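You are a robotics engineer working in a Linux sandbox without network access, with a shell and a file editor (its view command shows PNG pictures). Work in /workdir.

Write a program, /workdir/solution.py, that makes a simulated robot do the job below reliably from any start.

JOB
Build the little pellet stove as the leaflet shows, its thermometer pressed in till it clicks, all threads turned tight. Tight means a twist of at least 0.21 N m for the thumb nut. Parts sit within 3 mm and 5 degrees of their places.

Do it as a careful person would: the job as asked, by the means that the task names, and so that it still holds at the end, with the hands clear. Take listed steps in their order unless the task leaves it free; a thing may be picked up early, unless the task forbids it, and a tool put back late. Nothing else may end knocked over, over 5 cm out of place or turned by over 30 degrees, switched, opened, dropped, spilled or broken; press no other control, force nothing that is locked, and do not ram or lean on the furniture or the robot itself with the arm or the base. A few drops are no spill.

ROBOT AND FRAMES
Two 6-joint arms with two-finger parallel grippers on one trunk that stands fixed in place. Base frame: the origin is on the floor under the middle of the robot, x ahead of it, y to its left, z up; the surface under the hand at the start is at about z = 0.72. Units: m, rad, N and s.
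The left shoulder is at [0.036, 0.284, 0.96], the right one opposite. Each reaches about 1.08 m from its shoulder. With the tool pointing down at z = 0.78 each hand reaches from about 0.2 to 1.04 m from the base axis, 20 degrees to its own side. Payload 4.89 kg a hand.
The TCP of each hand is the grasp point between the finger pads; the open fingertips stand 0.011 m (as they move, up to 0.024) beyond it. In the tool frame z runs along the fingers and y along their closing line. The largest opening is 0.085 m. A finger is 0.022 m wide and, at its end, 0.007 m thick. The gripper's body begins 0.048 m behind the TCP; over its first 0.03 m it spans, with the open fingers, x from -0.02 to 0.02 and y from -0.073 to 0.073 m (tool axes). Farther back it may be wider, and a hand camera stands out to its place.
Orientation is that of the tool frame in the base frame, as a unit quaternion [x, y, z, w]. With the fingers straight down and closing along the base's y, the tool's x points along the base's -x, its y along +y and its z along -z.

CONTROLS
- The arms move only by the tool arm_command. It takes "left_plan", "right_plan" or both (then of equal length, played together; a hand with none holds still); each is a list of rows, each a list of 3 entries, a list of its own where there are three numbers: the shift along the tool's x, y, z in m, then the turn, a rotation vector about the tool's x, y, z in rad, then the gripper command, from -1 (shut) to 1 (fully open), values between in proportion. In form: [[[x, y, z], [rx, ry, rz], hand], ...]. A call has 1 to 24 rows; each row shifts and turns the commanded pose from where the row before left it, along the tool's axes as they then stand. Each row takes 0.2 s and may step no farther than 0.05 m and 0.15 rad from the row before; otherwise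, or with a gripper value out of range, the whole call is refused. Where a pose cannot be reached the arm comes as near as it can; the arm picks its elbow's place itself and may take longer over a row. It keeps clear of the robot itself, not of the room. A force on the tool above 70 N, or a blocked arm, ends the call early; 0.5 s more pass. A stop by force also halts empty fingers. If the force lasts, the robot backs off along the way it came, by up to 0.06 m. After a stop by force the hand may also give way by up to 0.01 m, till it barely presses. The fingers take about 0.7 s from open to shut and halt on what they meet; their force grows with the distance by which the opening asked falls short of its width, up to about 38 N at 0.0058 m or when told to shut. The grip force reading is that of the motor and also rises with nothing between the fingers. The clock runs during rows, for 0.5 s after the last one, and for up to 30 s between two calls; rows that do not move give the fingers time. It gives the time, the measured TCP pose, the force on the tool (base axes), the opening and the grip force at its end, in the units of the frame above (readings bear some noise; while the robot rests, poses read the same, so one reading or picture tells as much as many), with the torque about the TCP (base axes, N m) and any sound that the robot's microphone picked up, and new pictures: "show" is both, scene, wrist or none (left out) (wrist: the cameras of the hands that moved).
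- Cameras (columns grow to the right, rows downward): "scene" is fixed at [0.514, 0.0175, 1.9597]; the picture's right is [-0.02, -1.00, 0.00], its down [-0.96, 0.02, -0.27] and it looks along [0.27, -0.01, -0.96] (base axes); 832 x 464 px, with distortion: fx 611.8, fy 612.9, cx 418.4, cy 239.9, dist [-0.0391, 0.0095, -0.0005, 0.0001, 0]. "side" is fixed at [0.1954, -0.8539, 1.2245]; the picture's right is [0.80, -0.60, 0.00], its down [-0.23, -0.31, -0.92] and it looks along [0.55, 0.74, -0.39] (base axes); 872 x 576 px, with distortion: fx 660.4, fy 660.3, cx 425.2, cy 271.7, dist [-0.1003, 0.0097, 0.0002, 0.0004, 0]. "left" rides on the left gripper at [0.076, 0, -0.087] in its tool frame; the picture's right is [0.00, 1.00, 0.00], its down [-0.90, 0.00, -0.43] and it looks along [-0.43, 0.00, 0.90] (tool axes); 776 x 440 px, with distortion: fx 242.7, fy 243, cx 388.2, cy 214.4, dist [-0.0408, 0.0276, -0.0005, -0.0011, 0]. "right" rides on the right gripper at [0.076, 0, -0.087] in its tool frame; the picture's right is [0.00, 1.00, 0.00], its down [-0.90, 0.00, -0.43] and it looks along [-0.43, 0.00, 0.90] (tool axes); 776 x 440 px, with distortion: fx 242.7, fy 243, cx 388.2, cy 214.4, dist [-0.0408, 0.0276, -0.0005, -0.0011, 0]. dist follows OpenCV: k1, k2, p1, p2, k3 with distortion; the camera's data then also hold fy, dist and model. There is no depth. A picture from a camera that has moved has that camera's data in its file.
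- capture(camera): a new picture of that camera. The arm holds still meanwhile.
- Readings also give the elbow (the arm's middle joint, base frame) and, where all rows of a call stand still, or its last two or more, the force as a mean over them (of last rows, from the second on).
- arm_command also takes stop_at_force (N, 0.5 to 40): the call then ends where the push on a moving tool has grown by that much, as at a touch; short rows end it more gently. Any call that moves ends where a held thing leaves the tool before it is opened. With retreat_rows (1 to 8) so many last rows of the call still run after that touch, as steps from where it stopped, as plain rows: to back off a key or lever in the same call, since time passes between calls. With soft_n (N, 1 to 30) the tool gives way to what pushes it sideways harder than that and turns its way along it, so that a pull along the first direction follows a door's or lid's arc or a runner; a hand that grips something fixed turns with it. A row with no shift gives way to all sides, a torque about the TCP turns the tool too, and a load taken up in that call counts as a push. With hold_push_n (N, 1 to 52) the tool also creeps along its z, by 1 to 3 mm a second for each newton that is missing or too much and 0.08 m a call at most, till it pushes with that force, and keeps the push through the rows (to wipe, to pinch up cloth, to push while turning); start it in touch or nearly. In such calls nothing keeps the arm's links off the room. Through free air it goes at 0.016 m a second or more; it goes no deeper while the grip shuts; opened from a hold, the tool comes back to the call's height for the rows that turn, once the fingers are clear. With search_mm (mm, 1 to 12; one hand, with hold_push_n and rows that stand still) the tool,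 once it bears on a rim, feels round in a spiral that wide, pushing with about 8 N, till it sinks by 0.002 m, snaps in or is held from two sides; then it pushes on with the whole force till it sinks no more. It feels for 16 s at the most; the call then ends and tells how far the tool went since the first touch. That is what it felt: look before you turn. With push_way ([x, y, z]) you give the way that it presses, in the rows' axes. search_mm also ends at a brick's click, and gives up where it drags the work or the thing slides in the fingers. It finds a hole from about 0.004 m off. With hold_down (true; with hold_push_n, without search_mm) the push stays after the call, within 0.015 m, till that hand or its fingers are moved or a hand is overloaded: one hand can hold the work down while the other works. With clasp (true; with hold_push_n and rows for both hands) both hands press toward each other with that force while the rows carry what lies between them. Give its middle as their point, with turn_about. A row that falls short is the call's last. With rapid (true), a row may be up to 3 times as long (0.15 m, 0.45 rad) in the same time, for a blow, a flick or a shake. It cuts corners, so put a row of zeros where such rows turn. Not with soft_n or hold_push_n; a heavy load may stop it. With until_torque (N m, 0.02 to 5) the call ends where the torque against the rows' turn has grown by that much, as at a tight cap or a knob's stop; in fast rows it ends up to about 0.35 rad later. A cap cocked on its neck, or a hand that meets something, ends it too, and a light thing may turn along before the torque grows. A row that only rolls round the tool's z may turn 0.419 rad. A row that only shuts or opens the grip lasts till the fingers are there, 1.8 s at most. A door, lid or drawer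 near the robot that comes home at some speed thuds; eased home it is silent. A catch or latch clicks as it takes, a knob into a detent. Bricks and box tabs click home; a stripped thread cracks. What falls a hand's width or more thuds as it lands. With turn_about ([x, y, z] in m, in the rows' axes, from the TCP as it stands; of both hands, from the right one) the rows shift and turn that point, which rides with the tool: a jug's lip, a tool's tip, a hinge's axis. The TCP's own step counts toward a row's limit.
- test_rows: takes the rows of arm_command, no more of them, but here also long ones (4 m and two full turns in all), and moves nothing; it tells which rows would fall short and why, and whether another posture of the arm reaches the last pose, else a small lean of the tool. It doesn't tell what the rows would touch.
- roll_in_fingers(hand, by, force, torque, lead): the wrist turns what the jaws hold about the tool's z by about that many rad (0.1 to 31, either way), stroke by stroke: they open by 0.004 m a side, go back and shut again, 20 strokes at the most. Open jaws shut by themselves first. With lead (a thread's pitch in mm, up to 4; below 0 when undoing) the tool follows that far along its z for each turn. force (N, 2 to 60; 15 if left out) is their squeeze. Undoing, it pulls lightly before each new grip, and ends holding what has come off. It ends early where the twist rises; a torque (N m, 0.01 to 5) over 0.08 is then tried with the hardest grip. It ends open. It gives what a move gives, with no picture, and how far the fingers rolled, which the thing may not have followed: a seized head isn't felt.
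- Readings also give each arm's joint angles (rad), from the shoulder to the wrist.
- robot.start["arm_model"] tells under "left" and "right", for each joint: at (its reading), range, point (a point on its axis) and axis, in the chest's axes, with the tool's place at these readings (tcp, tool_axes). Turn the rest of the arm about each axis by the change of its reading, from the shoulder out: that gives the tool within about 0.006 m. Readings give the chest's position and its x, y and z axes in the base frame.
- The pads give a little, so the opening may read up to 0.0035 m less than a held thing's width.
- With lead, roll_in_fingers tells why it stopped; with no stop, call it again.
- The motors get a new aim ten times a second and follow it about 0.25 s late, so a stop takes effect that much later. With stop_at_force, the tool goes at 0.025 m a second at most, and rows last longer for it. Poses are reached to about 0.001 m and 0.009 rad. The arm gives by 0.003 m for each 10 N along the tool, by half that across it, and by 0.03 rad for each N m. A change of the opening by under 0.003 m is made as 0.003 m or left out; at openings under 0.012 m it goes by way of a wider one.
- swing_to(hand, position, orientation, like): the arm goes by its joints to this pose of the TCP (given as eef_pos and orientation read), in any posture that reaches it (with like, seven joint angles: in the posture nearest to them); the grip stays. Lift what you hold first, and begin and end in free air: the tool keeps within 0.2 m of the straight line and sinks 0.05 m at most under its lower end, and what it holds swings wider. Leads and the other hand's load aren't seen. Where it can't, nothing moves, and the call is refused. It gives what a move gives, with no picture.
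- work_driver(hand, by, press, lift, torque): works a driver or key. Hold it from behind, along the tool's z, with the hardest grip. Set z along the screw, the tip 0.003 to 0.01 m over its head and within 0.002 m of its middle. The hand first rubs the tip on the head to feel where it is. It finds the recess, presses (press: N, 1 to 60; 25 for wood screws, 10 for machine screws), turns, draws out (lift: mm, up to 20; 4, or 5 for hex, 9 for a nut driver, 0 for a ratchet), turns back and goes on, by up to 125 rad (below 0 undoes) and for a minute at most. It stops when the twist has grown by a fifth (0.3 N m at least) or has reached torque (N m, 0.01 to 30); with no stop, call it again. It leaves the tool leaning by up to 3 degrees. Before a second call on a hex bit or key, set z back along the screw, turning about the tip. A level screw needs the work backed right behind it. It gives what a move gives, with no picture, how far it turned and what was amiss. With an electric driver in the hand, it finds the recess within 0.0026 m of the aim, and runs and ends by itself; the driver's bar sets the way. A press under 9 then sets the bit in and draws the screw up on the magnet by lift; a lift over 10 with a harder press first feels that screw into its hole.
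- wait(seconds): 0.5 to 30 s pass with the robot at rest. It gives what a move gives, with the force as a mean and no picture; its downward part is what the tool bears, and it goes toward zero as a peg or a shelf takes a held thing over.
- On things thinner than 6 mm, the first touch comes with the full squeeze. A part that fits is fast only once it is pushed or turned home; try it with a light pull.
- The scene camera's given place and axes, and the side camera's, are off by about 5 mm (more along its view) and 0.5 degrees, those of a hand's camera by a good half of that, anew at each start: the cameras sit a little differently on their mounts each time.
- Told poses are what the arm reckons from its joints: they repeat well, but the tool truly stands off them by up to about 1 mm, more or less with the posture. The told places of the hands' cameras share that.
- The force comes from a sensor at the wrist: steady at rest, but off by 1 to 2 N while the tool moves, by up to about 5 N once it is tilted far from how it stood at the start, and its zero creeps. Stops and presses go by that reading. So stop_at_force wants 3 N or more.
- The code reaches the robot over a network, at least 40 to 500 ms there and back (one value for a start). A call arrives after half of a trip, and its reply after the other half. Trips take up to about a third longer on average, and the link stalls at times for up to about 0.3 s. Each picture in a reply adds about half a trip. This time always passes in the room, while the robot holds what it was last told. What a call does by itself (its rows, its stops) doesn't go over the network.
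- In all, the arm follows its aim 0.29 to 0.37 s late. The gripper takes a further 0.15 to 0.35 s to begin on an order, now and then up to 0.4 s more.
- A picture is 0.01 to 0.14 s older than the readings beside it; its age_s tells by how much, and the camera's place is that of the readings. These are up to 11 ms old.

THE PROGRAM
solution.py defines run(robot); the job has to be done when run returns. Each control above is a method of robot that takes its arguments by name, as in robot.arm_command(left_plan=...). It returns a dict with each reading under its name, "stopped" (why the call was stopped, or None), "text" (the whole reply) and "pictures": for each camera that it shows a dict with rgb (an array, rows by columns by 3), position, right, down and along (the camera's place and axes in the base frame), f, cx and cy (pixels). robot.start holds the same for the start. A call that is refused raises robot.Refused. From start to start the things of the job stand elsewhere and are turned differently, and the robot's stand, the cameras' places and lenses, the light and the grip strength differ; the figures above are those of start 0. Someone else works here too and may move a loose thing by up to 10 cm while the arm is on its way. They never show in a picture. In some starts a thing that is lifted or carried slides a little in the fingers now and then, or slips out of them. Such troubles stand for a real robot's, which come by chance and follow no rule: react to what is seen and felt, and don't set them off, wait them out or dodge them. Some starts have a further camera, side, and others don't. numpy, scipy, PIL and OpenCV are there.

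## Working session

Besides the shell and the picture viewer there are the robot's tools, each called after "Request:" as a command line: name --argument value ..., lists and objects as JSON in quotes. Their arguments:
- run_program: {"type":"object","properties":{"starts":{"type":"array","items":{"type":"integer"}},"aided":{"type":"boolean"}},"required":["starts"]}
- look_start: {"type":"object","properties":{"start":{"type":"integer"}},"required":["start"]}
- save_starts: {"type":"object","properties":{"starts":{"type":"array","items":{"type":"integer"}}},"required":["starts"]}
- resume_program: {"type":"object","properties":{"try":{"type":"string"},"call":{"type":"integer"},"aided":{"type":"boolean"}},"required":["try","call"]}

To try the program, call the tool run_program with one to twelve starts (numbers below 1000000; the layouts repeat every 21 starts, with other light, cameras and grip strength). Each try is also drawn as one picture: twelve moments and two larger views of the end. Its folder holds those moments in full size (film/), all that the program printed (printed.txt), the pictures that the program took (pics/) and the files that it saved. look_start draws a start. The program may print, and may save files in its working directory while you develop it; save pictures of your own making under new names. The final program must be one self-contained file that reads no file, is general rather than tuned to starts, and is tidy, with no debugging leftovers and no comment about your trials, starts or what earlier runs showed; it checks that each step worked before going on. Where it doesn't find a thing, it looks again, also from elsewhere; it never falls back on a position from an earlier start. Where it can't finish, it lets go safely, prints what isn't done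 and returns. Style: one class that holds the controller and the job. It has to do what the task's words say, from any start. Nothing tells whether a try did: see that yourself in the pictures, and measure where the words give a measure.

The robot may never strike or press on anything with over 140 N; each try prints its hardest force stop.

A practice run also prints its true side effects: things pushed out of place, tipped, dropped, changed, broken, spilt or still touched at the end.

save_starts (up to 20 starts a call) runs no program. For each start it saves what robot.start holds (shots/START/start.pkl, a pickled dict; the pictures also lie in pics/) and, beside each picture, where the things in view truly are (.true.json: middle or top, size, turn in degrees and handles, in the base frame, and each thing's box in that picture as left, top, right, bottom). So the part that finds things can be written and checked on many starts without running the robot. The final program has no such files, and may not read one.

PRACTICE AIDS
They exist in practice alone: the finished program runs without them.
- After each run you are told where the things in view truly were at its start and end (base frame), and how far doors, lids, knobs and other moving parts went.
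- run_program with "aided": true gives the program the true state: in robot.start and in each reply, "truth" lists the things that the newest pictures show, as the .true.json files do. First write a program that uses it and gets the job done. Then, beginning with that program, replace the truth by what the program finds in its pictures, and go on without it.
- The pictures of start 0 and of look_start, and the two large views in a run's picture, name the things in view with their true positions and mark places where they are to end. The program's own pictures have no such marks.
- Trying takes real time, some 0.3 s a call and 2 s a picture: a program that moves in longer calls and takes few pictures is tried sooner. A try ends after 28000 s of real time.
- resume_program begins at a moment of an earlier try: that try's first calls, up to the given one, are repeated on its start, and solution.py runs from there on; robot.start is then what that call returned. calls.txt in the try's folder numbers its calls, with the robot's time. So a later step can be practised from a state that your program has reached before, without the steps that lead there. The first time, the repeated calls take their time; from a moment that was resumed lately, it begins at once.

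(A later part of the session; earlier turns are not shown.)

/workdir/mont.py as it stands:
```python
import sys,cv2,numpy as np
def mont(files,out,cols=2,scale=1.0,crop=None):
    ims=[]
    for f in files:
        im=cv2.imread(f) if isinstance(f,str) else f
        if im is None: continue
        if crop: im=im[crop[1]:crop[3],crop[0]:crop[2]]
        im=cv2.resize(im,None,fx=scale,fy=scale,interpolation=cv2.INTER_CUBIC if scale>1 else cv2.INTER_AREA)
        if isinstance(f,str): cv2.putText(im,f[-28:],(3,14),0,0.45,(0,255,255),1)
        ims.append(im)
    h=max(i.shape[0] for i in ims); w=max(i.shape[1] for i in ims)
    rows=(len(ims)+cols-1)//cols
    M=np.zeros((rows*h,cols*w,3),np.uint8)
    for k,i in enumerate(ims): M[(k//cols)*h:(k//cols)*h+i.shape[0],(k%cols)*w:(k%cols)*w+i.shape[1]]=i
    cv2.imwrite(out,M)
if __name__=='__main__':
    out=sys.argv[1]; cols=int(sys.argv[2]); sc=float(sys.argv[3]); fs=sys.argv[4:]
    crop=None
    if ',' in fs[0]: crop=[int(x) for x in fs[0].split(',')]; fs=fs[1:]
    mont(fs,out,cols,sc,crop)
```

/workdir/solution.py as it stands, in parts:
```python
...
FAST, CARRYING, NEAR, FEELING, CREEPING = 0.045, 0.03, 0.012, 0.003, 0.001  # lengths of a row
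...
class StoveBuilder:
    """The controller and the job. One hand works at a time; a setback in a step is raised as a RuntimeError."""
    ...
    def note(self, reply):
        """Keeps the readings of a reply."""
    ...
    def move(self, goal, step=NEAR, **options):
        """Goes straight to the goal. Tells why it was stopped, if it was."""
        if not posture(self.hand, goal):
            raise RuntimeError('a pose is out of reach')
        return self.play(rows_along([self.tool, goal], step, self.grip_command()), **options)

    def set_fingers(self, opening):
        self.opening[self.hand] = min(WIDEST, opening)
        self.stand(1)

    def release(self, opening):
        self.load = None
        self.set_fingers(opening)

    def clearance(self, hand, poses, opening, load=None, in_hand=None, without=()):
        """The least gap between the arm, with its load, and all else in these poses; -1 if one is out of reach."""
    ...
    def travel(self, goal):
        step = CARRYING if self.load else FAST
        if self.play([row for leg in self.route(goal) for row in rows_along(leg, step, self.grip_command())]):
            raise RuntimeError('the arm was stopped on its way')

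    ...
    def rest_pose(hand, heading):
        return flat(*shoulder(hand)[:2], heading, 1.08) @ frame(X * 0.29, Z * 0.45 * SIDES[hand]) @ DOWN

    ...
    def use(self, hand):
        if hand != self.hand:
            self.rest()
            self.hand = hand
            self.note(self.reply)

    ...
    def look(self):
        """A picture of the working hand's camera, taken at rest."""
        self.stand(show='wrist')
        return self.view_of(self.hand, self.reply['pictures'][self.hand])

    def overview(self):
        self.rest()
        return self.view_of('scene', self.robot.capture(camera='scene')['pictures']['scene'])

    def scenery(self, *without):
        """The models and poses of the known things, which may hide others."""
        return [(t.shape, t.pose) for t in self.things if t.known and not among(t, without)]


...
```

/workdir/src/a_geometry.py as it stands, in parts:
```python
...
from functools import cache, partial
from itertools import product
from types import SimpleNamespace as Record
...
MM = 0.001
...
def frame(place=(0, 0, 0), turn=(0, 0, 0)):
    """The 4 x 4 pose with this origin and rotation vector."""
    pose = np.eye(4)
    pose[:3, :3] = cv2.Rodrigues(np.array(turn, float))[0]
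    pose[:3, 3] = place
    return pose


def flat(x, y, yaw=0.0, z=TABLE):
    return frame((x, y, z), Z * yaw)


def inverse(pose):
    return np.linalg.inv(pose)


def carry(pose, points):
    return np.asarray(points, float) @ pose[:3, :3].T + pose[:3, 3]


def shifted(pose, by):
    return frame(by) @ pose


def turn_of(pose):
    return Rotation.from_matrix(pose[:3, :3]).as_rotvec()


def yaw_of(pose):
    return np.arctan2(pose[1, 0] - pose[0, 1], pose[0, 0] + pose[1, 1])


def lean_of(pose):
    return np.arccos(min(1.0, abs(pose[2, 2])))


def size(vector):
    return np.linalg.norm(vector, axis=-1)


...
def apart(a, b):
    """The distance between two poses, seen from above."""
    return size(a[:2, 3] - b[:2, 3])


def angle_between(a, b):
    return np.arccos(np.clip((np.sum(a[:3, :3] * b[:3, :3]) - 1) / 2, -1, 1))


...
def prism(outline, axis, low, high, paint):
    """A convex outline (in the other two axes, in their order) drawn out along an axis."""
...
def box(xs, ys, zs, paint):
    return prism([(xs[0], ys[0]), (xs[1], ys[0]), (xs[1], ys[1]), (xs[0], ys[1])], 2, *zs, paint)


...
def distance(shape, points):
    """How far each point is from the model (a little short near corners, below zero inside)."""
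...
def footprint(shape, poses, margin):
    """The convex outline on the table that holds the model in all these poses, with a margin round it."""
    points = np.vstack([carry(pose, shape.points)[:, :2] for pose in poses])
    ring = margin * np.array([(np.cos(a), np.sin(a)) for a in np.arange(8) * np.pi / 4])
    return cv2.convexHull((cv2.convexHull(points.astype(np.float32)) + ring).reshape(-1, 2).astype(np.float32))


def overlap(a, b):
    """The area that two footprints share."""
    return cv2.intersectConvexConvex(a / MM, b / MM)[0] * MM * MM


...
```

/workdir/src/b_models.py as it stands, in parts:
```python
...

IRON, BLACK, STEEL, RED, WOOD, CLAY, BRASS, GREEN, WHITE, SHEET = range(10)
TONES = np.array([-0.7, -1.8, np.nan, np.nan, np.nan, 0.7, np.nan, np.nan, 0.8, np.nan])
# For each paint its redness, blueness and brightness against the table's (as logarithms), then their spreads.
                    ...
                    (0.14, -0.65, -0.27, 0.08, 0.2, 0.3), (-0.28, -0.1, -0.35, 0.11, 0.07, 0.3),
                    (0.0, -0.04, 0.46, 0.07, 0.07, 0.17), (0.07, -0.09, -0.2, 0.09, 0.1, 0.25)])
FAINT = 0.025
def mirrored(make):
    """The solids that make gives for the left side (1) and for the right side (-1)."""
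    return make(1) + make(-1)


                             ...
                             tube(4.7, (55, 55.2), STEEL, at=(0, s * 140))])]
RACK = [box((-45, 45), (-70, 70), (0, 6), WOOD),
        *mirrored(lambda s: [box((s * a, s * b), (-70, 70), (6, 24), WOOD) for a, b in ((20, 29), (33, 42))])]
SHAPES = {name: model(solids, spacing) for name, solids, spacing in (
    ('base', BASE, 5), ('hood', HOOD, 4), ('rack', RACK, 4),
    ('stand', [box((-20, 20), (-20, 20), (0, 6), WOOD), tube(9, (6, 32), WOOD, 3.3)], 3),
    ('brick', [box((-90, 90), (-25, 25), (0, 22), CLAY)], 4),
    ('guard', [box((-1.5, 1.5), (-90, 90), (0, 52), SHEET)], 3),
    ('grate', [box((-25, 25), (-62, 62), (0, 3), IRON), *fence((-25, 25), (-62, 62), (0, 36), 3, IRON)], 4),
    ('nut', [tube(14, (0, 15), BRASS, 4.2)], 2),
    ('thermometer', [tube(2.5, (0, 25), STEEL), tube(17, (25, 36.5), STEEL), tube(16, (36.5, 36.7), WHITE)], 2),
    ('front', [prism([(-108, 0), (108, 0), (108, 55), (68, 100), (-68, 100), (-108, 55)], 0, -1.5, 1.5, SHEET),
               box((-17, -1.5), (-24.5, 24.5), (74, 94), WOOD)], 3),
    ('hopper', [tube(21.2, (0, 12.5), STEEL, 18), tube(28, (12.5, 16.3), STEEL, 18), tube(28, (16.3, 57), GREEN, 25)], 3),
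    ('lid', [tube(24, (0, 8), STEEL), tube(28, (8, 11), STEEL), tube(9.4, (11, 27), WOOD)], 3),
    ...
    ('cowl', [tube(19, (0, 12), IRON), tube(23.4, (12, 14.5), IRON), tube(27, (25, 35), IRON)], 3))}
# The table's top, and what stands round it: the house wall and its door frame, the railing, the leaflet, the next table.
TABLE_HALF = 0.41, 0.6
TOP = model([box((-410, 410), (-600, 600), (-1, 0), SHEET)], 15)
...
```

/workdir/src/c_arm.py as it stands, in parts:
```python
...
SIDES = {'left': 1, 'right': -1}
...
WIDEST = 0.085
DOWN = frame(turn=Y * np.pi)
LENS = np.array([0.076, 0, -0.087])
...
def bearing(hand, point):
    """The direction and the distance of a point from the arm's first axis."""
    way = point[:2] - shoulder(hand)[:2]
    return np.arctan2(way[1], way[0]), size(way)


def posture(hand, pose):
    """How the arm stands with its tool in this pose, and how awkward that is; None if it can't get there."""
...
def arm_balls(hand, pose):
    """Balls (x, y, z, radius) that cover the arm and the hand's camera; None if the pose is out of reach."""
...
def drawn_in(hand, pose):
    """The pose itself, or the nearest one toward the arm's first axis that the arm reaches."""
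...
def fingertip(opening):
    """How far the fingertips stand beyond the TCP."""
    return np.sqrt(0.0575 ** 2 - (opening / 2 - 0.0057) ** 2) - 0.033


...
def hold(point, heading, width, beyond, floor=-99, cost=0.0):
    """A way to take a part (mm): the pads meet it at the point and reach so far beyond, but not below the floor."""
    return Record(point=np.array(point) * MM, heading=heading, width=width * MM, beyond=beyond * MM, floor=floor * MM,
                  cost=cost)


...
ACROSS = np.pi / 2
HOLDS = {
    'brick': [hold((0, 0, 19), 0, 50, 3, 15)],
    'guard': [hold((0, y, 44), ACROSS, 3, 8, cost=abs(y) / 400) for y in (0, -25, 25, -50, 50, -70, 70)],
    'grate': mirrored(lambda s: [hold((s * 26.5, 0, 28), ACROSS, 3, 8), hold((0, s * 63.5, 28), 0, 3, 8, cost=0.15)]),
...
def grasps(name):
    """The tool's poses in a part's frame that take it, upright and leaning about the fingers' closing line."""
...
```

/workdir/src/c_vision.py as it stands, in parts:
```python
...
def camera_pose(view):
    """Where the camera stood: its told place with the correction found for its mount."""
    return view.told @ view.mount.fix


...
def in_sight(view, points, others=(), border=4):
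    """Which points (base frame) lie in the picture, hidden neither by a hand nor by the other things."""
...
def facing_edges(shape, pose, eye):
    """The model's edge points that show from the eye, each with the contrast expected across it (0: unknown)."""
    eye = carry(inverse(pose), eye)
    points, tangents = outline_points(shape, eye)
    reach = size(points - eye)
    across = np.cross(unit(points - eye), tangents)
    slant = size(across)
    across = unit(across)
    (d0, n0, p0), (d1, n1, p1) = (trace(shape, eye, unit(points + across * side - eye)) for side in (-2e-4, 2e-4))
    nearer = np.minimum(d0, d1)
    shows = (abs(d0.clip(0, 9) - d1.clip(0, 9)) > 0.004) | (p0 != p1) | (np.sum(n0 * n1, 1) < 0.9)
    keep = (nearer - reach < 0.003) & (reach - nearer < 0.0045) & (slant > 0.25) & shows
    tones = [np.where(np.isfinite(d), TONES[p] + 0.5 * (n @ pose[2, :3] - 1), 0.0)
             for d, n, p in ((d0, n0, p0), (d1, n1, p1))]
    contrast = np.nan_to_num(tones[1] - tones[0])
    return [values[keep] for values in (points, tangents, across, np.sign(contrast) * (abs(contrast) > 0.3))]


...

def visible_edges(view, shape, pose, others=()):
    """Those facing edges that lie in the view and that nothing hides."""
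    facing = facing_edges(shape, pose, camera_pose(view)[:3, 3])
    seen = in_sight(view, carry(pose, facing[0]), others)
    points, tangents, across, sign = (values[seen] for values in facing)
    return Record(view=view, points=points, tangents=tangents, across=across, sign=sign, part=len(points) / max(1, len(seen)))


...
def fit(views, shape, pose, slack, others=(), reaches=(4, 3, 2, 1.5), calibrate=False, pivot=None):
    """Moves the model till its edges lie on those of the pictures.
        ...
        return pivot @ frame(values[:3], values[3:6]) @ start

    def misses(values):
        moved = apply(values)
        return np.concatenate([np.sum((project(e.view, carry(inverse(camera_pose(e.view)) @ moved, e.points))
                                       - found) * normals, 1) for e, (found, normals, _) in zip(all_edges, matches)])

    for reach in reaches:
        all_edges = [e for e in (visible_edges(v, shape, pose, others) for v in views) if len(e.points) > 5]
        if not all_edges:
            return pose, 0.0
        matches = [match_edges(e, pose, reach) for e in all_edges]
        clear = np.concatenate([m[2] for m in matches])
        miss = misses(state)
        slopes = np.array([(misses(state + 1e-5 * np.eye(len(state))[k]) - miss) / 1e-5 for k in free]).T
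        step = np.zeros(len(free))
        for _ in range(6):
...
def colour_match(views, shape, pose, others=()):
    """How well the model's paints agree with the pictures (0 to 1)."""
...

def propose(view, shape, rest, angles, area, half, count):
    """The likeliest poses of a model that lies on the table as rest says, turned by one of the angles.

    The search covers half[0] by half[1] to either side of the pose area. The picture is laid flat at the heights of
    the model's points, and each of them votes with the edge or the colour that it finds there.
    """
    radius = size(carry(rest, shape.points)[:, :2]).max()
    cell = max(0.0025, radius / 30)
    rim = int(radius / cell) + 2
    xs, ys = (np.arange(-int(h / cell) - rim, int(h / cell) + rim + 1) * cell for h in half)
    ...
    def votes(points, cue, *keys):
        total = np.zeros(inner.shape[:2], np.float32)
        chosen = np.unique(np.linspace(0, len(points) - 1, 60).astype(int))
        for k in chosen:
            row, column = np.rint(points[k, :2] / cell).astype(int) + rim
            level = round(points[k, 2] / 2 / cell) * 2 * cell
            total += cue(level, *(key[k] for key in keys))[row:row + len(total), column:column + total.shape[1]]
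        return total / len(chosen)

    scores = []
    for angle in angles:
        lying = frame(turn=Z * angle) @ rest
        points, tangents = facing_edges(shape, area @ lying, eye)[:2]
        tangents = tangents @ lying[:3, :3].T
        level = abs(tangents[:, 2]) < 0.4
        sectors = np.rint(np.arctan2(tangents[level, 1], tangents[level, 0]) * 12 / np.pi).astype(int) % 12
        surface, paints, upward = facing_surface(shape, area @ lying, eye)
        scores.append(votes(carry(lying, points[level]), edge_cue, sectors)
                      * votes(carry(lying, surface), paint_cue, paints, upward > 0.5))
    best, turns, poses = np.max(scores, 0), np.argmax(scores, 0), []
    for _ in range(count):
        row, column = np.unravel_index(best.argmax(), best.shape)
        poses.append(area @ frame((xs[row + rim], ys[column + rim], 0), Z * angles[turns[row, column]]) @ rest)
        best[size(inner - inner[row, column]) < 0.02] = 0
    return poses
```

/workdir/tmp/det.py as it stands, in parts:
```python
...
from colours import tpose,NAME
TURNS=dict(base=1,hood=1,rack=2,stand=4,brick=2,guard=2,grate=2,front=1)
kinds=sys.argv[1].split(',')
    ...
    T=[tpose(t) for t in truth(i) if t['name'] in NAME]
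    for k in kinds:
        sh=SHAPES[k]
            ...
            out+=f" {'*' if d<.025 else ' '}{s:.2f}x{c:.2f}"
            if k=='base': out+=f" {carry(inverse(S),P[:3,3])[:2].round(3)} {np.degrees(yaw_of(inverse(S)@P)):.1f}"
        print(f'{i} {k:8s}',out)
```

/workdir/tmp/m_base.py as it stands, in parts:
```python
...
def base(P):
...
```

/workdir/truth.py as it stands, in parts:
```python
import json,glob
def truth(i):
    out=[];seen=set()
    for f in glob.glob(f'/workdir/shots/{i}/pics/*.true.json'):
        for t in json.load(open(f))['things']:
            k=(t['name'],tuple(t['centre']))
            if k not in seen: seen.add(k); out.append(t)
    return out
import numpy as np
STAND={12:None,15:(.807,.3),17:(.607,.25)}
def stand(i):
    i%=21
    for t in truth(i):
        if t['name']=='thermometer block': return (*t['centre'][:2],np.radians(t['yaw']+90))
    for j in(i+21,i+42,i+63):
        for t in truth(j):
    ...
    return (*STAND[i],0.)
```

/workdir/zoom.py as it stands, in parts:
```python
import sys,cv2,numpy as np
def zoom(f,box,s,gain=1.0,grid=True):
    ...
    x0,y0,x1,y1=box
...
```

```bash
cd /workdir && python3 - <<'EOF'
from dev import *
from zoom import zoom
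ims=[cv2.imread(f'runs/008_start{i}/pics/004_scene.png') for i in(1,12)]
a=zoom(ims[0],[300,100,640,290],2.4,1.3,False)
mont([ims[0],ims[1],a,zoom(cv2.imread('runs/008_start7/pics/004_scene.png'),[330,120,670,310],2.4,1.3,False)],'tmp/a.png',2)
EOF
```

```text
(no output)
```

View /workdir/tmp/a.png

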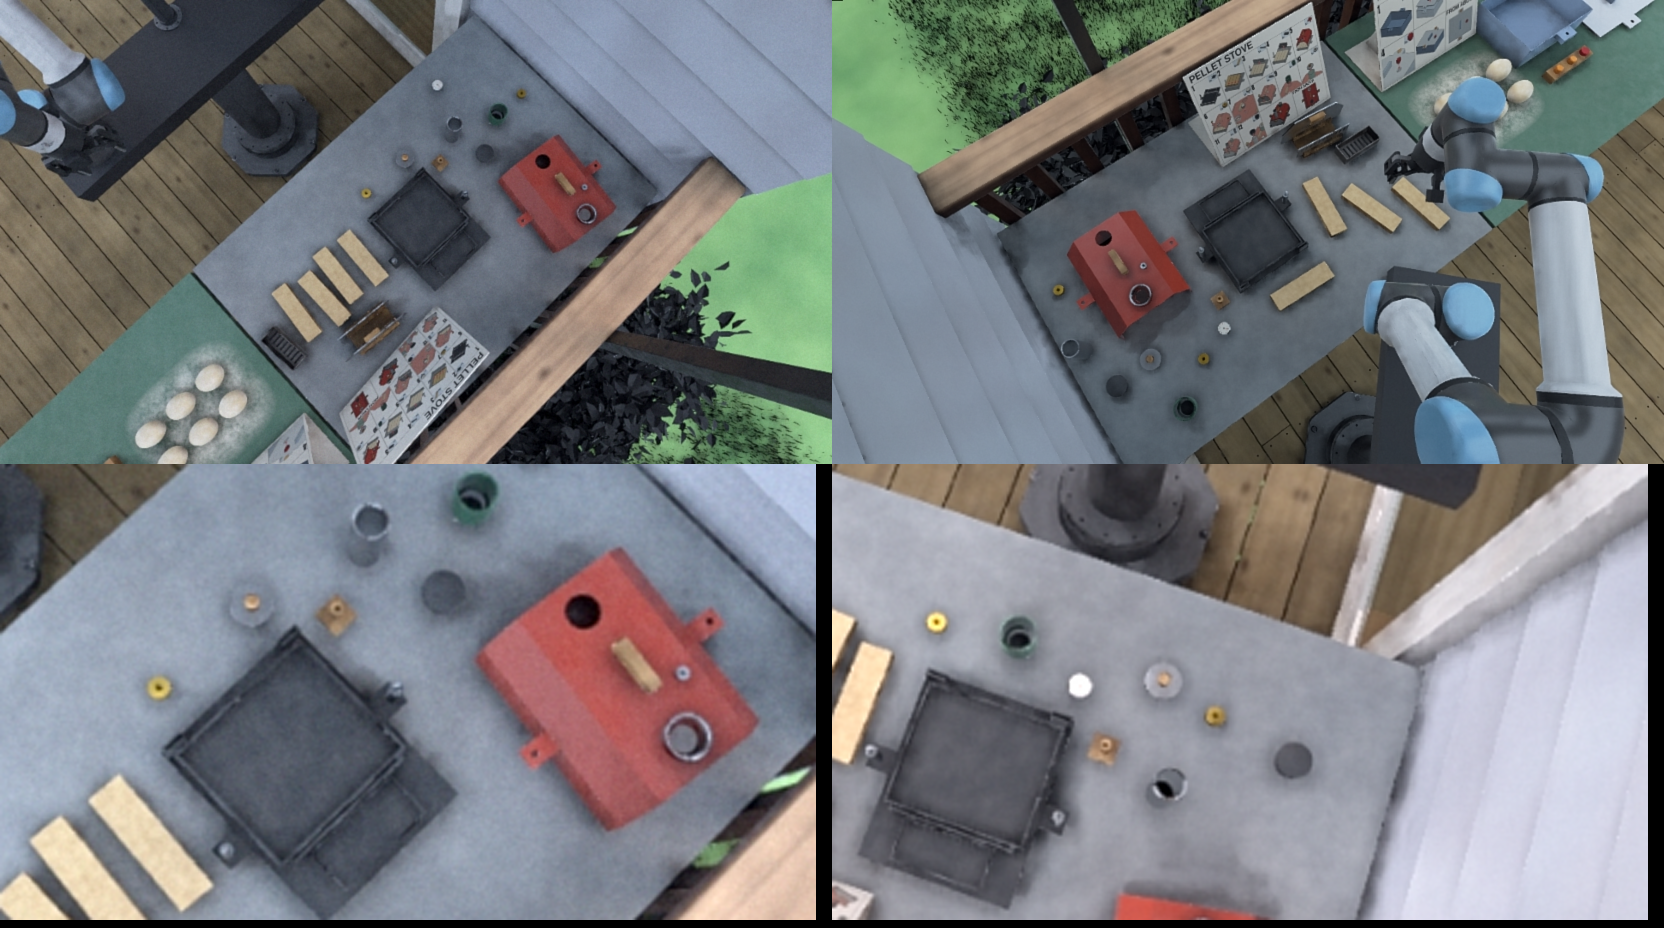

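```bash
cd /workdir && python3 - <<'EOF'
p='/workdir/src/c_vision.py'; s=open(p).read()
s=s.replace('''    """The model's edge points that show from the eye, each with the contrast expected across it (0: unknown)."""''','''    """The model's edge points that show from the eye, with their tangents and the directions across them.

    Each also has the sign of the contrast expected across it (0: unknown), and tells whether the paint changes there.
    """''')
s=s.replace('''    shows = (abs(d0.clip(0, 9) - d1.clip(0, 9)) > 0.004) | (p0 != p1) | (np.sum(n0 * n1, 1) < 0.9)
''','''    bold = (p0 != p1) | np.isinf(d0 + d1)
    shows = bold | (abs(d0.clip(0, 9) - d1.clip(0, 9)) > 0.004) | (np.sum(n0 * n1, 1) < 0.9)
''')
s=s.replace("np.sign(contrast) * (abs(contrast) > 0.3))]","np.sign(contrast) * (abs(contrast) > 0.3), bold)]")
s=s.replace("points, tangents, across, sign = (values[seen] for values in facing)","points, tangents, across, sign, _ = (values[seen] for values in facing)")
s=s.replace("points, tangents = facing_edges(shape, area @ lying, eye)[:2]","points, tangents, _, _, bold = facing_edges(shape, area @ lying, eye)")
s=s.replace("level = abs(tangents[:, 2]) < 0.4","level = bold & (abs(tangents[:, 2]) < 0.4)")
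open(p,'w').write(s)
p='/workdir/src/b_models.py'; s=open(p).read()
s=s.replace("IRON, BLACK, STEEL, RED, WOOD, CLAY, BRASS, GREEN, WHITE, SHEET = range(10)","IRON, BLACK, STEEL, RED, WOOD, CLAY, BRASS, GREEN, WHITE, SHEET, DARK_WOOD = range(11)")
s=s.replace("0.8, np.nan])","0.8, np.nan, np.nan])")
s=s.replace("(0.07, -0.09, -0.2, 0.09, 0.1, 0.25)])","(0.07, -0.09, -0.2, 0.09, 0.1, 0.25),\n                    (0.25, -0.32, -0.55, 0.12, 0.14, 0.35)])")
s=s.replace('''RACK = [box((-45, 45), (-70, 70), (0, 6), WOOD),
        *mirrored(lambda s: [box((s * a, s * b), (-70, 70), (6, 24), WOOD) for a, b in ((20, 29), (33, 42))])]
''','''RACK = [box((-45, 45), (-70, 70), (0, 6), DARK_WOOD),
        *mirrored(lambda s: [box((s * a, s * b), (-70, 70), (6, 24), DARK_WOOD) for a, b in ((20, 29), (33, 42))])]


def guard(x=0, z=0):
    return [box((x - 1.5, x + 1.5), (-90, 90), (z, z + 52), SHEET)]


def front(x=0, z=0):
    outline = np.add([(-108, 0), (108, 0), (108, 55), (68, 100), (-68, 100), (-108, 55)], (0, z))
    return [prism(outline, 0, x - 1.5, x + 1.5, SHEET), box((x - 17, x - 1.5), (-24.5, 24.5), (z + 74, z + 94), WOOD)]


''')
s=s.replace("('rack', RACK, 4),","('rack', RACK, 4), ('full rack', RACK + guard(-34, 6) + front(26, 6), 4),")
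s=s.replace("('guard', [box((-1.5, 1.5), (-90, 90), (0, 52), SHEET)], 3),","('guard', guard(), 3), ('front', front(), 3),")
a=s.index("    ('front', [prism"); b=s.index("    ('hopper'")
s=s[:a]+s[b:]
open(p,'w').write(s)
p='/workdir/tmp/det.py'; s=open(p).read()
s=s.replace("front=1)","front=1); TURNS['full rack']=1").replace("    for k in kinds:","    T+=[('full rack',P@frame((.031,0,0))) for k,P in T if k=='guard']\n    for k in kinds:")
s=s.replace("            if k=='base'","            if k=='full rack': out+=f' {np.degrees(yaw_of(inverse(T[-1][1])@P)):.0f}'\n            if k=='base'")
open(p,'w').write(s)
EOF
python3 tmp/det.py "base,full rack" 0 1 2 3 4 5 6 7 8 9 10 12
```

```text
0 base       0.69x0.89 [ 0.144 -0.171] -0.0  0.40x0.87 [ 0.144 -0.196] -0.0  0.35x0.86 [ 0.119 -0.171] -0.1
0 full rack  *0.82x0.80 0  0.60x0.71 0  0.60x0.66 -0
1 base       0.64x0.93 [ 0.123 -0.182] 0.6  0.44x0.91 [ 0.123 -0.199] 0.1  0.35x0.74 [ 0.038 -0.176] -178.7
1 full rack  *0.72x0.77 3 *0.62x0.66 -1  0.60x0.67 4
2 base       0.56x0.91 [ 0.13  -0.166] -0.2  0.35x0.91 [ 0.118 -0.178] -0.4  0.36x0.89 [ 0.107 -0.166] -0.1
2 full rack  *0.81x0.75 -0  0.61x0.65 0  0.54x0.56 -170
3 base       0.71x0.93 [ 0.124 -0.175] 0.0  0.55x0.92 [ 0.124 -0.161] -0.0  0.49x0.92 [ 0.112 -0.174] 0.4
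3 full rack  *0.73x0.78 0 *0.64x0.68 0 *0.52x0.62 -180
4 base       0.55x0.90 [ 0.133 -0.169] 0.1  0.39x0.90 [ 0.133 -0.186] 0.7  0.36x0.90 [ 0.121 -0.17 ] -0.0
4 full rack  *0.76x0.75 -1 *0.59x0.70 0  0.63x0.62 1
5 base       0.53x0.88 [ 0.138 -0.173] 0.1  0.27x0.86 [ 0.122 -0.185] -7.4  0.35x0.77 [ 0.063 -0.182] -179.6
5 full rack  *0.78x0.77 0 *0.60x0.73 0  0.59x0.61 0
6 base       0.53x0.89 [ 0.139 -0.152] -1.5  0.44x0.88 [ 0.133 -0.157] -1.0  0.35x0.88 [ 0.136 -0.171] -5.3
6 full rack  *0.83x0.78 -0  0.52x0.63 7 *0.61x0.65 -0
7 base       0.57x0.94 [ 0.132 -0.177] -0.0  0.23x0.85 [ 0.135 -0.212] -81.4  0.40x0.93 [ 0.144 -0.177] -0.6
7 full rack  *0.63x0.75 3 *0.59x0.69 -0  0.61x0.62 -1
8 base       0.58x0.88 [ 0.144 -0.166] 0.1  0.28x0.86 [ 0.126 -0.166] -179.9  0.28x0.82 [ 0.143 -0.19 ] -179.1
8 full rack  *0.74x0.74 -0  0.60x0.67 0 *0.60x0.67 -1
9 base       0.61x0.92 [ 0.142 -0.186] -0.0  0.41x0.91 [ 0.155 -0.186] 0.1  0.31x0.75 [ 0.104 -0.137] 86.9
9 full rack  *0.77x0.75 0  0.64x0.65 0  0.49x0.37 -112
10 base       0.72x0.87 [ 0.126 -0.158] 0.3  0.43x0.85 [ 0.113 -0.148] 0.6  0.42x0.86 [ 0.116 -0.165] 3.5
10 full rack  *0.78x0.74 0  0.69x0.67 1 *0.65x0.60 -1
12 base       0.61x0.91 [ 0.131 -0.158] 0.6  0.43x0.90 [ 0.119 -0.157] 0.6  0.21x0.70 [ 0.033 -0.164] 177.8
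12 full rack  *0.75x0.74 -1  0.49x0.54 -172  0.57x0.66 1
```

```bash
cd /workdir && python3 - <<'EOF'
p='/workdir/src/c_vision.py'; s=open(p).read()
s=s.replace('''def visible_edges(view, shape, pose, others=()):
    """Those facing edges that lie in the view and that nothing hides."""
    facing = facing_edges(shape, pose, camera_pose(view)[:3, 3])
    seen = in_sight(view, carry(pose, facing[0]), others)
    points, tangents, across, sign, _ = (values[seen] for values in facing)
    return Record(view=view, points=points, tangents=tangents, across=across, sign=sign, part=len(points) / max(1, len(seen)))
''','''def visible_edges(view, shape, pose, others=(), only_bold=False):
    """Those facing edges that lie in the view and that nothing hides."""
    *facing, bold = facing_edges(shape, pose, camera_pose(view)[:3, 3])
    seen = in_sight(view, carry(pose, facing[0]), others)
    points, tangents, across, sign = (values[seen & (bold | (not only_bold))] for values in facing)
    return Record(view=view, points=points, tangents=tangents, across=across, sign=sign, part=seen.sum() / max(1, len(seen)))
''')
s=s.replace("(visible_edges(v, shape, pose, others) for v in views)","(visible_edges(v, shape, pose, others, reach > 3.5) for v in views)")
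s=s.replace("def propose(view, shape, rest, angles, area, half, count):","def propose(view, shape, rest, angles, area, half):")
s=s.replace('''    best, turns, poses = np.max(scores, 0), np.argmax(scores, 0), []
    for _ in range(count):
        row, column = np.unravel_index(best.argmax(), best.shape)
        poses.append(area @ frame((xs[row + rim], ys[column + rim], 0), Z * angles[turns[row, column]]) @ rest)
        best[size(inner - inner[row, column]) < 0.02] = 0
    return poses
''','''    best, turns = np.max(scores, 0), np.argmax(scores, 0)
    while best.max() > 0.1:
        row, column = np.unravel_index(best.argmax(), best.shape)
        yield area @ frame((xs[row + rim], ys[column + rim], 0), Z * angles[turns[row, column]]) @ rest
        best[size(inner - inner[row, column]) < 0.02] = 0
''')
s=s.replace('"""The likeliest poses of a model that lies on the table as rest says, turned by one of the angles.','"""Poses of a model that lies on the table as rest says, turned by one of the angles: the likeliest first.')
s=s.replace("return total / len(chosen)","return total / len(chosen)").replace("chosen = np.unique(np.linspace(0, len(points) - 1, 60).astype(int))","chosen = np.linspace(0, len(points) - 1, min(60, len(points))).astype(int)").replace("total / len(chosen)","total / max(1, len(chosen))")
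open(p,'w').write(s)
p='/workdir/src/a_geometry.py'; s=open(p).read()
s=s.replace("import product","import islice, product")
s=s.replace('''def shifted(''','''def ground_of(pose):
    """The level pose on the table under this one."""
    return flat(*pose[:2, 3], yaw_of(pose))


def shifted(''')
open(p,'w').write(s)
p='/workdir/src/b_models.py'; s=open(p).read()
s=s.replace('''# The table's top''','''ROUND = 'nut', 'thermometer', 'hopper', 'lid', 'chimney', 'cowl'
LIKE_SIDES = {'brick': 2, 'guard': 2, 'grate': 2, 'rack': 2, 'stand': 4, **dict.fromkeys(ROUND, 24)}
PLATE_PLACES = {'guard': frame((-0.0315, 0, 0.006), Y * -0.055), 'front': frame((0.0305, 0, 0.0055), Y * -0.065)}
# The table's top''')
open(p,'w').write(s)
p='/workdir/src/c_arm.py'; s=open(p).read()
s=s.replace("HOLDS = {\n","HOLDS = {\n    'base': [hold((-130.2, 0, 38), ACROSS, 4, 5)],\n")
open(p,'w').write(s)
EOF
cat > src/e_find.py <<'EOF'
    def hands_for(self, point):
        return sorted(SIDES, key=lambda hand: bearing(hand, point)[1] - 0.1 * (hand == self.hand))

    def look_at(self, point, reach, hands=None, roll=0.0):
        """Brings a hand's camera to this distance from the point and takes a picture; None if no hand can."""
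        hands = hands or self.hands_for(point)
        for lean, hand, turn in product(np.radians(np.arange(0, 61, 15)), hands, (0, 0.5, -0.5)):
            heading = bearing(hand, point)[0] + 0.15 * SIDES[hand] + turn
            pose = frame(turn=Z * heading) @ frame(turn=Y * -lean) @ frame(turn=Z * roll) @ DOWN
            pose[:3, 3] = point - pose[:3, :3] @ (LENS + reach * np.array([-0.17, 0, 0.985]))
            if self.clearance(hand, [pose], WIDEST) > 0.025:
                self.use(hand)
                self.opening[hand] = WIDEST
                self.travel(pose)
                return self.look()
        return None

    def rate(self, thing, view, pose):
        """Fits a loose thing to a view from this pose on. Gives the pose and how surely the thing is there (0 to 1)."""
        spins = thing.name in ROUND and lean_of(pose) < 0.3
        slack = 0.006, 0.006, 0.0005, 0, 0.05 * (thing.name in PLATE_PLACES), 0 if spins else 0.06
        others = self.scenery(thing)
        pose, share = fit([view], thing.shape, pose, slack, others, (5, 4, 3, 2, 1.5))
        shown = visible_edges(view, thing.shape, pose, others).part
        return pose, share * colour_match([view], thing.shape, pose, others) * min(1.0, shown / 0.35)

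    def is_vacant(self, thing, pose):
        """Whether no other known thing is where this one would be."""
        own = footprint(thing.shape, [pose], 0)
        racked = thing.name in (*PLATE_PLACES, 'rack')
        others = [footprint(t.shape, [t.pose], 0) for t in self.things
                  if t is not thing and t.known and not (racked and t.name in (*PLATE_PLACES, 'rack'))]
        return all(overlap(own, other) < 0.3 * min(cv2.contourArea(own), cv2.contourArea(other)) for other in others)

    def find(self, thing, view, area, half, rests=(np.eye(4),), swing=np.pi, guesses=()):
        """Searches an area of the view for a thing, turned by swing at most. Tells whether it is there."""
        poses = list(guesses)
        for rest in rests:
            sides = LIKE_SIDES.get(thing.name, 1) if lean_of(rest) < 0.3 else 1
            steps = int(min(swing, np.pi / sides) / 0.07) if sides < 24 else 0
            proposed = propose(view, thing.shape, rest, np.arange(-steps, steps + 1) * 0.07, area, half)
            poses += islice((pose for pose in islice(proposed, 60) if self.is_vacant(thing, pose)), 4)
        rated = [self.rate(thing, view, pose) for pose in poses]
        pose, sureness = max((r for r in rated if self.is_vacant(thing, r[0])), key=lambda r: r[1], default=(None, 0))
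        LOG(f'  find {thing.name} {sureness:.2f} of', np.round([r[1] for r in rated], 2), POSE(pose), TRUE(thing.name, pose)) #D
        if sureness > 0.4:
            thing.pose, thing.known = pose, True
        return sureness > 0.4

    def find_near(self, thing, view):
        """Finds a thing at or near its last place, and brings the places of its neighbours up to date."""
        area = ground_of(thing.pose)
        rests = [inverse(area) @ thing.pose]
        found = (self.find(thing, view, area, (0.025, 0.025), rests, 0.15, [thing.pose])
                 or self.find(thing, view, area, (0.13, 0.13), rests))
        for other in self.things:
            if other is not thing and other.known and not other.seated and apart(other.pose, area) < 0.2:
                pose, sureness = self.rate(other, view, other.pose)
                other.pose = pose if sureness > 0.55 else other.pose
        return found

    def search(self, thing, view=None):
        """Looks for a thing all over the table: from above, then with the hands' cameras."""
        thing.known = False
        area, half = (flat(*self.middle[:2]), (0.6, 0.6)) if self.table is None else (self.table, TABLE_HALF)
        if self.find(thing, view or self.overview(), area, half):
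            return
        spots = carry(area, [(x, y, 0.03) for x in (-0.28, -0.05, 0.2) for y in (-0.42, -0.14, 0.14, 0.42)])
        for spot in sorted(spots, key=lambda spot: size(spot - thing.pose[:3, 3])):
            view = self.look_at(spot, 0.33)
            if view and self.find(thing, view, flat(*spot[:2], yaw_of(area)), (0.2, 0.22)):
                return
        raise RuntimeError(f'the {thing.name} is nowhere to be seen')

    def add(self, name, pose=None):
        thing = Record(name=name, shape=SHAPES[name], known=pose is not None, seated=False,
                       pose=flat(*self.middle[:2]) if pose is None else pose)
        self.things.append(thing)
        return thing

    def find_table(self, view):
        """Fits the table's outline round the base, and picks resting places for the hands that keep off the wall."""
        self.table, share = fit([view], TOP, ground_of(self.base.pose), (0.03, 0.03, 0, 0, 0, 0.05), self.scenery(),
                                (12, 9, 6, 4, 3, 2))
        LOG('table', POSE(inverse(self.base.pose) @ self.table), round(share, 2)) #D
        for hand in SIDES:
            poses = (self.rest_pose(hand, heading * SIDES[hand]) for heading in np.arange(-0.3, -1.2, -0.15))
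            self.rests[hand] = next((p for p in poses if self.clearance(hand, [p], WIDEST) > 0.035), self.rests[hand])

    def survey(self):
        """Finds the base, the table and all the parts."""
        for hand in SIDES:
            self.use(hand)
            self.rest()
        view = self.overview()
        self.base = self.add('base')
        self.search(self.base, view)
        self.find_table(view)
        for hand in SIDES:
            self.hand = hand
            self.note(self.reply)
            self.rest()
        seen = self.base.pose
        self.find_base()
        self.base.seated = True
        view.mount.fix = inverse(view.told) @ self.base.pose @ inverse(seen) @ camera_pose(view)
        fit([view], self.base.shape, self.base.pose, np.zeros(6), reaches=(3, 2, 1.5), calibrate=True)
        self.find_table(view)
        view = self.overview()
        missing = []
        for name in ('hood', 'full rack', *['brick'] * 4, 'grate', 'hopper', 'nut', 'nut', 'stand', 'lid', 'thermometer',
                     'cowl', 'chimney'):
            if not self.find(self.add(name), view, self.table, TABLE_HALF):
                missing.append(self.things[-1])
        for thing in missing:
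            self.search(thing, view)
        rack = self.named('full rack')[0]
        rack.name, rack.shape = 'rack', SHAPES['rack']
        for name, place in PLATE_PLACES.items():
            self.add(name, rack.pose @ place)

    def named(self, name):
        return [thing for thing in self.things if thing.name == name]

    def find_base(self):
        for reach in (0.27, 0.33):
            view = self.look_at(carry(self.base.pose, (0, 0, 0.03)), reach)
            if view and self.find_near(self.base, view):
                return
        raise RuntimeError('the base does not show where it should be')

    def calibrate(self, hand):
        """Finds how a hand's camera truly sits, from pictures of the base with the hand turned to all sides."""
        middle = carry(self.base.pose, (0, 0, 0.03))
        views = [self.look_at(middle, reach, [hand], roll) for reach, roll in ((0.2, 1.9), (0.3, 0.6), (0.2, -0.6), (0.27, -1.9))]
        views = [view for view in views if view]
        if len(views) > 2:
            pose, share = fit(views, self.base.shape, self.base.pose, (0.01, 0.01, 0, 0, 0, 0.05), self.scenery(self.base),
                              (9, 7, 5, 4, 3, 2, 1.5, 1.5), calibrate=True)
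            LOG('calibrated', hand, len(views), round(share, 2), POSE(self.mounts[hand].fix), POSE(pose)) #D
            self.base.pose = pose

EOF
cat > src/f_job.py <<'EOF'
    # ------------------------------------------------------------ planning

    def opening_for(self, hand, thing, pose, grasp, margins, least):
        """The widest of these openings with which the hand comes clear to a grasp of the thing at this pose."""
        tool = pose @ grasp.pose
        way = [tool @ frame(Z * -back) for back in np.linspace(0, BACK, 4)] + [shifted(tool, Z * LIFT)]
        for opening in np.minimum(WIDEST, grasp.width + np.array(margins)):
            if self.clearance(hand, way, opening, without=[thing]) > least:
                return opening
        return None

    def pickings(self, thing, pose, most_lean):
        """The ways to take a thing that lies at this pose, the easiest first."""
        ways = []
        for hand, grasp in product(SIDES, grasps(thing.name)):
            arm = grasp.lean <= most_lean and posture(hand, pose @ grasp.pose)
            if arm:
                ways.append((grasp.cost + arm.strain + 0.3 * bearing(hand, pose[:3, 3])[1], hand, grasp))
        for _, hand, grasp in sorted(ways, key=lambda way: way[0]):
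            arm = arm_balls(hand, pose @ grasp.pose)
            if np.min(distance(thing.shape, carry(inverse(pose), arm[:, :3])) - arm[:, 3]) > 0.003:
                yield hand, grasp

    def plan(self, thing, goals, pose=None, most_lean=9.0, above=0.04, look_ahead=False):
        """A hand, a grasp and one of the goals, such that the thing can be taken and put there; None if there is none."""
        pose = thing.pose if pose is None else pose
        for hand, grasp in self.pickings(thing, pose, most_lean):
            arms = [(posture(hand, shifted(goal @ grasp.pose, Z * above)), goal) for goal in goals]
            ends = [goal for arm, goal in sorted((a for a in arms if a[0] and a[0].strain < 0.4), key=lambda a: a[0].strain)]
            opening = ends and self.opening_for(hand, thing, pose, grasp, (0.03, 0.018, 0.01), 0.002)
            for goal in ends if opening else ():
                if look_ahead or self.opening_for(hand, thing, goal, grasp, (RELEASE,), 0.0005):
                    return Record(hand=hand, grasp=grasp, opening=opening, goal=goal)
        return None

    @staticmethod
    def alike(name, pose):
        """The poses in which the part looks just as in this one."""
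        sides = LIKE_SIDES.get(name, 1)
        return [pose @ frame(turn=Z * 2 * np.pi * k / sides) for k in range(sides)]

    # ------------------------------------------------------------ handling

    def take(self, thing, make_plan):
        """Grips a thing as make_plan says, following it if it has been moved. Gives the plan; None if there is none."""
        for _ in range(8):
            if not thing.known:
                self.search(thing)
            plan, expected = make_plan(), thing.pose
            if not plan:
                return None
            LOG('take', thing.name, plan.hand, 'lean', round(np.degrees(plan.grasp.lean)), 'open', round(plan.opening, 3)) #D
            self.use(plan.hand)
            self.opening[self.hand] = plan.opening
            self.travel(thing.pose @ plan.grasp.pose @ frame(Z * -BACK))
            if not self.find_near(thing, self.look()):
                thing.known = False
            elif (apart(thing.pose, expected) < 0.012 and angle_between(thing.pose, expected) < 0.12
                  and self.opening_for(self.hand, thing, thing.pose, plan.grasp, [plan.opening - plan.grasp.width], 0.001)
                  and self.close_on(thing, plan.grasp)):
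                return plan
        raise RuntimeError(f'the {thing.name} could not be gripped')

    def close_on(self, thing, grasp):
        """Goes in to the grasp and shuts the fingers. If the thing isn't there, backs out again."""
        opening, tool = self.opening[self.hand], thing.pose @ grasp.pose
        self.move(tool @ frame(Z * -0.04))
        if not self.move(tool, 0.005, stop_at_force=8):
            pose, sureness = self.rate(thing, self.look(), thing.pose)
            LOG('  last look', round(sureness, 2), POSE(inverse(thing.pose) @ pose), 'tool', POSE(inverse(tool) @ self.tool)) #D
            if sureness > 0.25 and apart(pose, thing.pose) < 0.004:
                self.set_fingers(0.0)
                LOG('  width', self.width) #D
                if abs(self.width - grasp.width) < 0.0028:
                    slide = carry(inverse(self.tool), tool[:3, 3]) * (1, 0, 1)
                    self.load, self.in_hand, self.held_width = thing, frame(slide) @ inverse(grasp.pose), self.width
                    return True
                self.set_fingers(opening)
        LOG('  backing out', self.reply['stopped']) #D
        self.move(tool @ frame(Z * -BACK))
        return False

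    def lift(self):
        self.move(shifted(self.tool, self.load.pose[:3, 2] * LIFT), 0.006)

    def check_hold(self, view):
        """Finds how the load truly sits between the fingers."""
        load, pivot = self.load, self.tool @ frame(Z * (fingertip(self.width) - 0.008))
        slack = 0.003, 0.0005, 0.003, 0.005, 0.05, 0.005
        pose, share = fit([view], load.shape, load.pose, slack, (), (6, 4, 3, 2, 1.5), pivot=pivot)
        LOG('  hold', round(share, 2), POSE(inverse(pivot) @ pose @ inverse(load.pose) @ pivot), 'F', self.force) #D
        if share > 0.3:
            load.pose, self.in_hand = pose, inverse(self.tool) @ pose

    def back_off(self):
        self.move(drawn_in(self.hand, self.tool @ frame(Z * -BACK)))

    def put_down(self, goal):
        """Sets the load on the table."""
        thing = self.load
        self.travel(shifted(goal, Z * 0.03) @ inverse(self.in_hand))
        self.check_hold(self.look())
        self.move(shifted(goal, Z * 0.004) @ inverse(self.in_hand), 0.005, stop_at_force=6)
        self.move(shifted(goal, Z * -0.004) @ inverse(self.in_hand), CREEPING, stop_at_force=4)
        self.release(self.held_width + 0.012)
        thing.pose = goal
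        self.back_off()
        thing.known = self.find_near(thing, self.look())

    def park(self, thing, is_handy, keep_clear=()):
        """Moves a part to the nearest free spot from which it can be fitted."""
        def make_plan():
            taken = [footprint(t.shape, [t.pose], 0.035) for t in self.things if t is not thing and t.known]
            spots = carry(self.table, [(x, y, 0) for x in np.arange(-0.36, 0.2, 0.03) for y in np.arange(-0.54, 0.55, 0.03)])
            turns = [0] if thing.name in ROUND else np.radians([0, 30, -30, 60, -60, 90, -90, 120, -120, 150, -150, 180])
            for spot, turn in product(sorted(spots, key=lambda spot: size(spot - thing.pose[:3, 3])), turns):
                pose = flat(*spot[:2], yaw_of(thing.pose) + turn)
                own = footprint(thing.shape, [pose], 0)
                inside = np.all(abs(carry(inverse(self.table), np.c_[own[:, 0], 0 * own[:, 0, 0]])[:, :2]) < np.add(TABLE_HALF, -0.04))
                if inside and not any(overlap(own, other) for other in (*taken, *keep_clear)) and is_handy(pose):
                    plan = self.plan(thing, self.alike(thing.name, pose))
                    if plan:
                        return plan
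            return None

        plan = self.take(thing, make_plan)
        if not plan:
            raise RuntimeError(f'the {thing.name} is out of reach')
        LOG('park', thing.name, POSE(plan.goal)) #D
        self.lift()
        self.put_down(plan.goal)

    # ------------------------------------------------------------ the base

    def is_handy(self, thing, base_pose, pose):
        """Whether a part at this pose can be taken upright and brought to its places on a base at that pose."""
        goals = [self.alike(thing.name, base_pose @ step.place) for step in STEPS if step.name == thing.name]
        return all(self.plan(thing, each, pose, 0.0, look_ahead=True) for each in goals)

    def work_place(self):
        """The place nearest to the base's own where upright hands reach every seat, and the parts in the way there."""
        home, options = self.base.pose, []
        loose = [t for t in self.things if t is not self.base]
        takers = {t.name: {hand for hand in SIDES if all(bearing(hand, o.pose[:3, 3])[1] < 1.08 for o in self.named(t.name))}
                  for t in loose}
        for length, angle in product(np.arange(0, 0.3, 0.015), np.radians(np.arange(-20, 21, 5))):
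            pose = home @ frame((-length * np.cos(angle), length * np.sin(angle), 0))
            cost = length + 0.05 * abs(angle)
            for step in STEPS:
                tool = pose @ step.place @ frame(Z * (step.above + SHAPES[step.name].high[2]))
                hands = {hand for hand in SIDES if (arm := posture(hand, tool @ DOWN)) and arm.elbow > 0.45}
                cost += 0 if hands & takers[step.name] else 0.15 if hands else 1
            blockers = []
            for thing in loose if length else ():
                fixed = thing.name in ('stand', 'rack', 'hood', *PLATE_PLACES)
                if overlap(footprint(self.base.shape, [home, pose], 0.008 if fixed else 0.025), footprint(thing.shape, [thing.pose], 0)):
                    cost += 9 if fixed else 0.2 if thing.name == 'thermometer' else 0.06
                    blockers.append(thing)
            options.append((cost, pose, blockers))
        cost, pose, blockers = min(options, key=lambda option: option[0])
        LOG('work place', round(cost, 2), POSE(pose), [t.name for t in blockers]) #D
        return pose, blockers

    def draw_near(self):
        """Draws the base toward the robot if some seat is beyond the reach of an upright hand."""
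        goal, blockers = self.work_place()
        if apart(goal, self.base.pose) < 0.005:
            return
        lane = footprint(self.base.shape, [self.base.pose, goal], 0.045)
        for thing in blockers:
            self.park(thing, partial(self.is_handy, thing, goal), [lane])
        plan = self.take(self.base, lambda: self.plan(self.base, [goal], most_lean=0.3, look_ahead=True))
        if not plan:
            raise RuntimeError('the base is out of reach')
        self.move(goal @ inverse(self.in_hand), 0.006)
        LOG('  dragged', self.force, self.reply['stopped']) #D
        self.release(plan.opening)
        self.back_off()
        self.find_base()

    def push_back(self, home):
        """Pushes the stove back to where the base stood, with both fingertips on the front edge of its plate."""
        for _ in range(4):
            way = carry(inverse(home), self.base.pose[:3, 3])[:2]
            if way[0] > -0.006:
                break
            offset = np.clip(-0.14 * way[1] / way[0], -0.055, 0.055)
            tips = frame((-0.147, offset, 0.0245), Y * -0.6) @ DOWN @ frame((0.011, 0, -fingertip(WIDEST)))
            start, end = self.base.pose @ frame(X * -0.02) @ tips, home @ tips
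            hand = next((h for h in self.hands_for(end[:3, 3]) if posture(h, end) and self.clearance(h, [start], WIDEST) > 0.004), None)
            if not hand:
                raise RuntimeError('no hand gets behind the stove to push it back')
            self.use(hand)
            self.opening[hand] = WIDEST
            self.travel(start @ frame(Z * -0.04))
            self.move(start, 0.005, stop_at_force=8)
            self.move(end, 0.005)
            LOG('  pushed', self.force, self.reply['stopped']) #D
            self.move_stove(self.base, ground_of(self.tool @ inverse(tips)))
            self.back_off()
            self.find_stove()
        LOG('back', POSE(inverse(home) @ self.base.pose)) #D

    def move_stove(self, part, pose):
        """Notes a new pose of a part of the stove, which the others share."""
        change = pose @ inverse(part.pose)
        for thing in self.things:
            if thing.seated:
                thing.pose = change @ thing.pose

    def find_stove(self):
        self.find_base()

EOF
cat > src/c_steps.py <<'EOF'
# ---------------------------------------------------------------- the leaflet

def seat(name, place, depth, on='base', above=None, drop=0):
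    """A step (mm): the part's place on the base, how deep it goes in, what it sits on, and how far it falls at last."""
    return Record(name=name, place=frame(np.array(place) * MM), depth=depth * MM, on=on, drop=drop * MM,
                  above=(above or depth + 25) * MM)


STEPS = [*(seat('brick', (-37.05, y, 30), 14) for y in (76.4, -76.4)),
         *(seat('brick', (-37.05, y, 30), 22, drop=7.5) for y in (25.5, -25.5)),
         seat('guard', (60.15, 0, 30), 14), seat('grate', (100.9, 0, 30), 8), seat('hood', (0, 0, 30), 26, above=85),
         *(seat('nut', (0, y, 85), 13) for y in (140, -140)),
         seat('thermometer', (-29, -46, 112), 25, 'hood'), seat('front', (-141.2, 0, 30), 26),
         seat('hopper', (101, 0, 117.5), 12.5, 'hood'), seat('lid', (101, 0, 166.5), 8, 'hopper'),
         seat('chimney', (-91, 0, 130), 14.5, 'hood'), seat('cowl', (-91, 0, 218), 12, 'chimney')]
BACK, LIFT, RELEASE = 0.07, 0.025, 0.009


EOF
cat > src/z_dev.py <<'EOF'


import pickle, time, os, json
np.set_printoptions(precision=3, suppress=True, linewidth=200)
DEV = Record(robot=None, calls=0, truth=[], t0=time.time(), log=None)
NAMES = {'fire brick': 'brick', 'flame guard': 'guard', 'stove front': 'front', 'fire grate': 'grate', 'stove hood': 'hood', 'chimney pipe': 'chimney', 'rain cowl': 'cowl', 'pellet hopper': 'hopper', 'hopper lid': 'lid', 'thumb nut': 'nut', 'stove thermometer': 'thermometer', 'thermometer block': 'stand'}
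def LOG(*a):
    if DEV.log is None: DEV.log = open('log.txt', 'a', buffering=1)
    print(f'[{DEV.calls}]', *a, file=DEV.log)
def POSE(p):
    return '-' if p is None else '(%.1f %.1f %.1f | %.2f %.2f %.2f)' % (*(p[:3, 3] * 1e3), *np.degrees(turn_of(p)))
def TRUE(name, pose):
    c = [t for t in DEV.truth if NAMES.get(t['name']) == name]
    if not c or pose is None: return ''
    sh = SHAPES[name]; mid = carry(pose, (sh.low + sh.high) / 2 + Z * 0.005 * (name == 'cowl'))
    t = min(c, key=lambda t: size(mid - t['centre']))
    return 'err %s tilt %s yaw %s' % (((mid - t['centre']) * 1e3).round(1), t['tilt'], t['yaw'])
class Counting:
    def __init__(s, r): s.r = r; s.start = r.start; DEV.truth = r.start.get('truth', [])
    def __getattr__(s, n):
        f = getattr(s.r, n)
        def g(**k):
            DEV.calls += 1; out = f(**k); DEV.truth = out.get('truth') or DEV.truth
            if n != 'capture' and (out.get('stopped') or 'sound' in out.get('text', '').lower() or n != 'arm_command'):
                LOG('   *', n, {a: b for a, b in k.items() if 'plan' not in a}, out.get('stopped'), [l for l in out['text'].splitlines() if not l.startswith(('left_', 'right_', 'chest', 'time'))][:4])
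            return out
        return g
def SAVE(b, tag):
    d = {k: v for k, v in b.__dict__.items() if k not in ('robot', 'reply')}
    pickle.dump((DEV.calls, d), open(f'state_{DEV.calls}.pkl', 'wb')); LOG('== checkpoint', tag, 't', b.reply['time'], 'real', round(time.time() - DEV.t0))
def LOAD(robot, path):
    b = StoveBuilder(Counting(robot)); DEV.calls, d = pickle.load(open(path, 'rb')); b.__dict__.update(d); b.note(robot.start)
    for t in b.things: t.shape = SHAPES[t.name]
    return b
EOF
cat > build.py <<'EOF'
import sys,glob,re
src=''.join(open(f).read() for f in sorted(glob.glob('/workdir/src/[a-y]*.py')))
if sys.argv[1:]==['final']:
    out=''.join(l for l in src.splitlines(True) if not l.rstrip().endswith('#D'))
else:
    out=src+open('/workdir/src/z_dev.py').read()+'\n'+(open(sys.argv[1]).read() if sys.argv[1:] else '')
open('/workdir/solution.py','w').write(out); compile(out,'solution.py','exec'); print(len(out.splitlines()),'lines')
EOF
cat > tmp/z1.py <<'EOF'
def run(robot):
    b = StoveBuilder(Counting(robot))
    b.survey(); SAVE(b, 'survey'); home = b.home = b.base.pose
    b.draw_near(); SAVE(b, 'near')
    for h in SIDES: b.calibrate(h)
    SAVE(b, 'calibrated')
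    b.push_back(home); b.rest()
EOF
python3 build.py tmp/z1.py
```

```text
1257 lines
```

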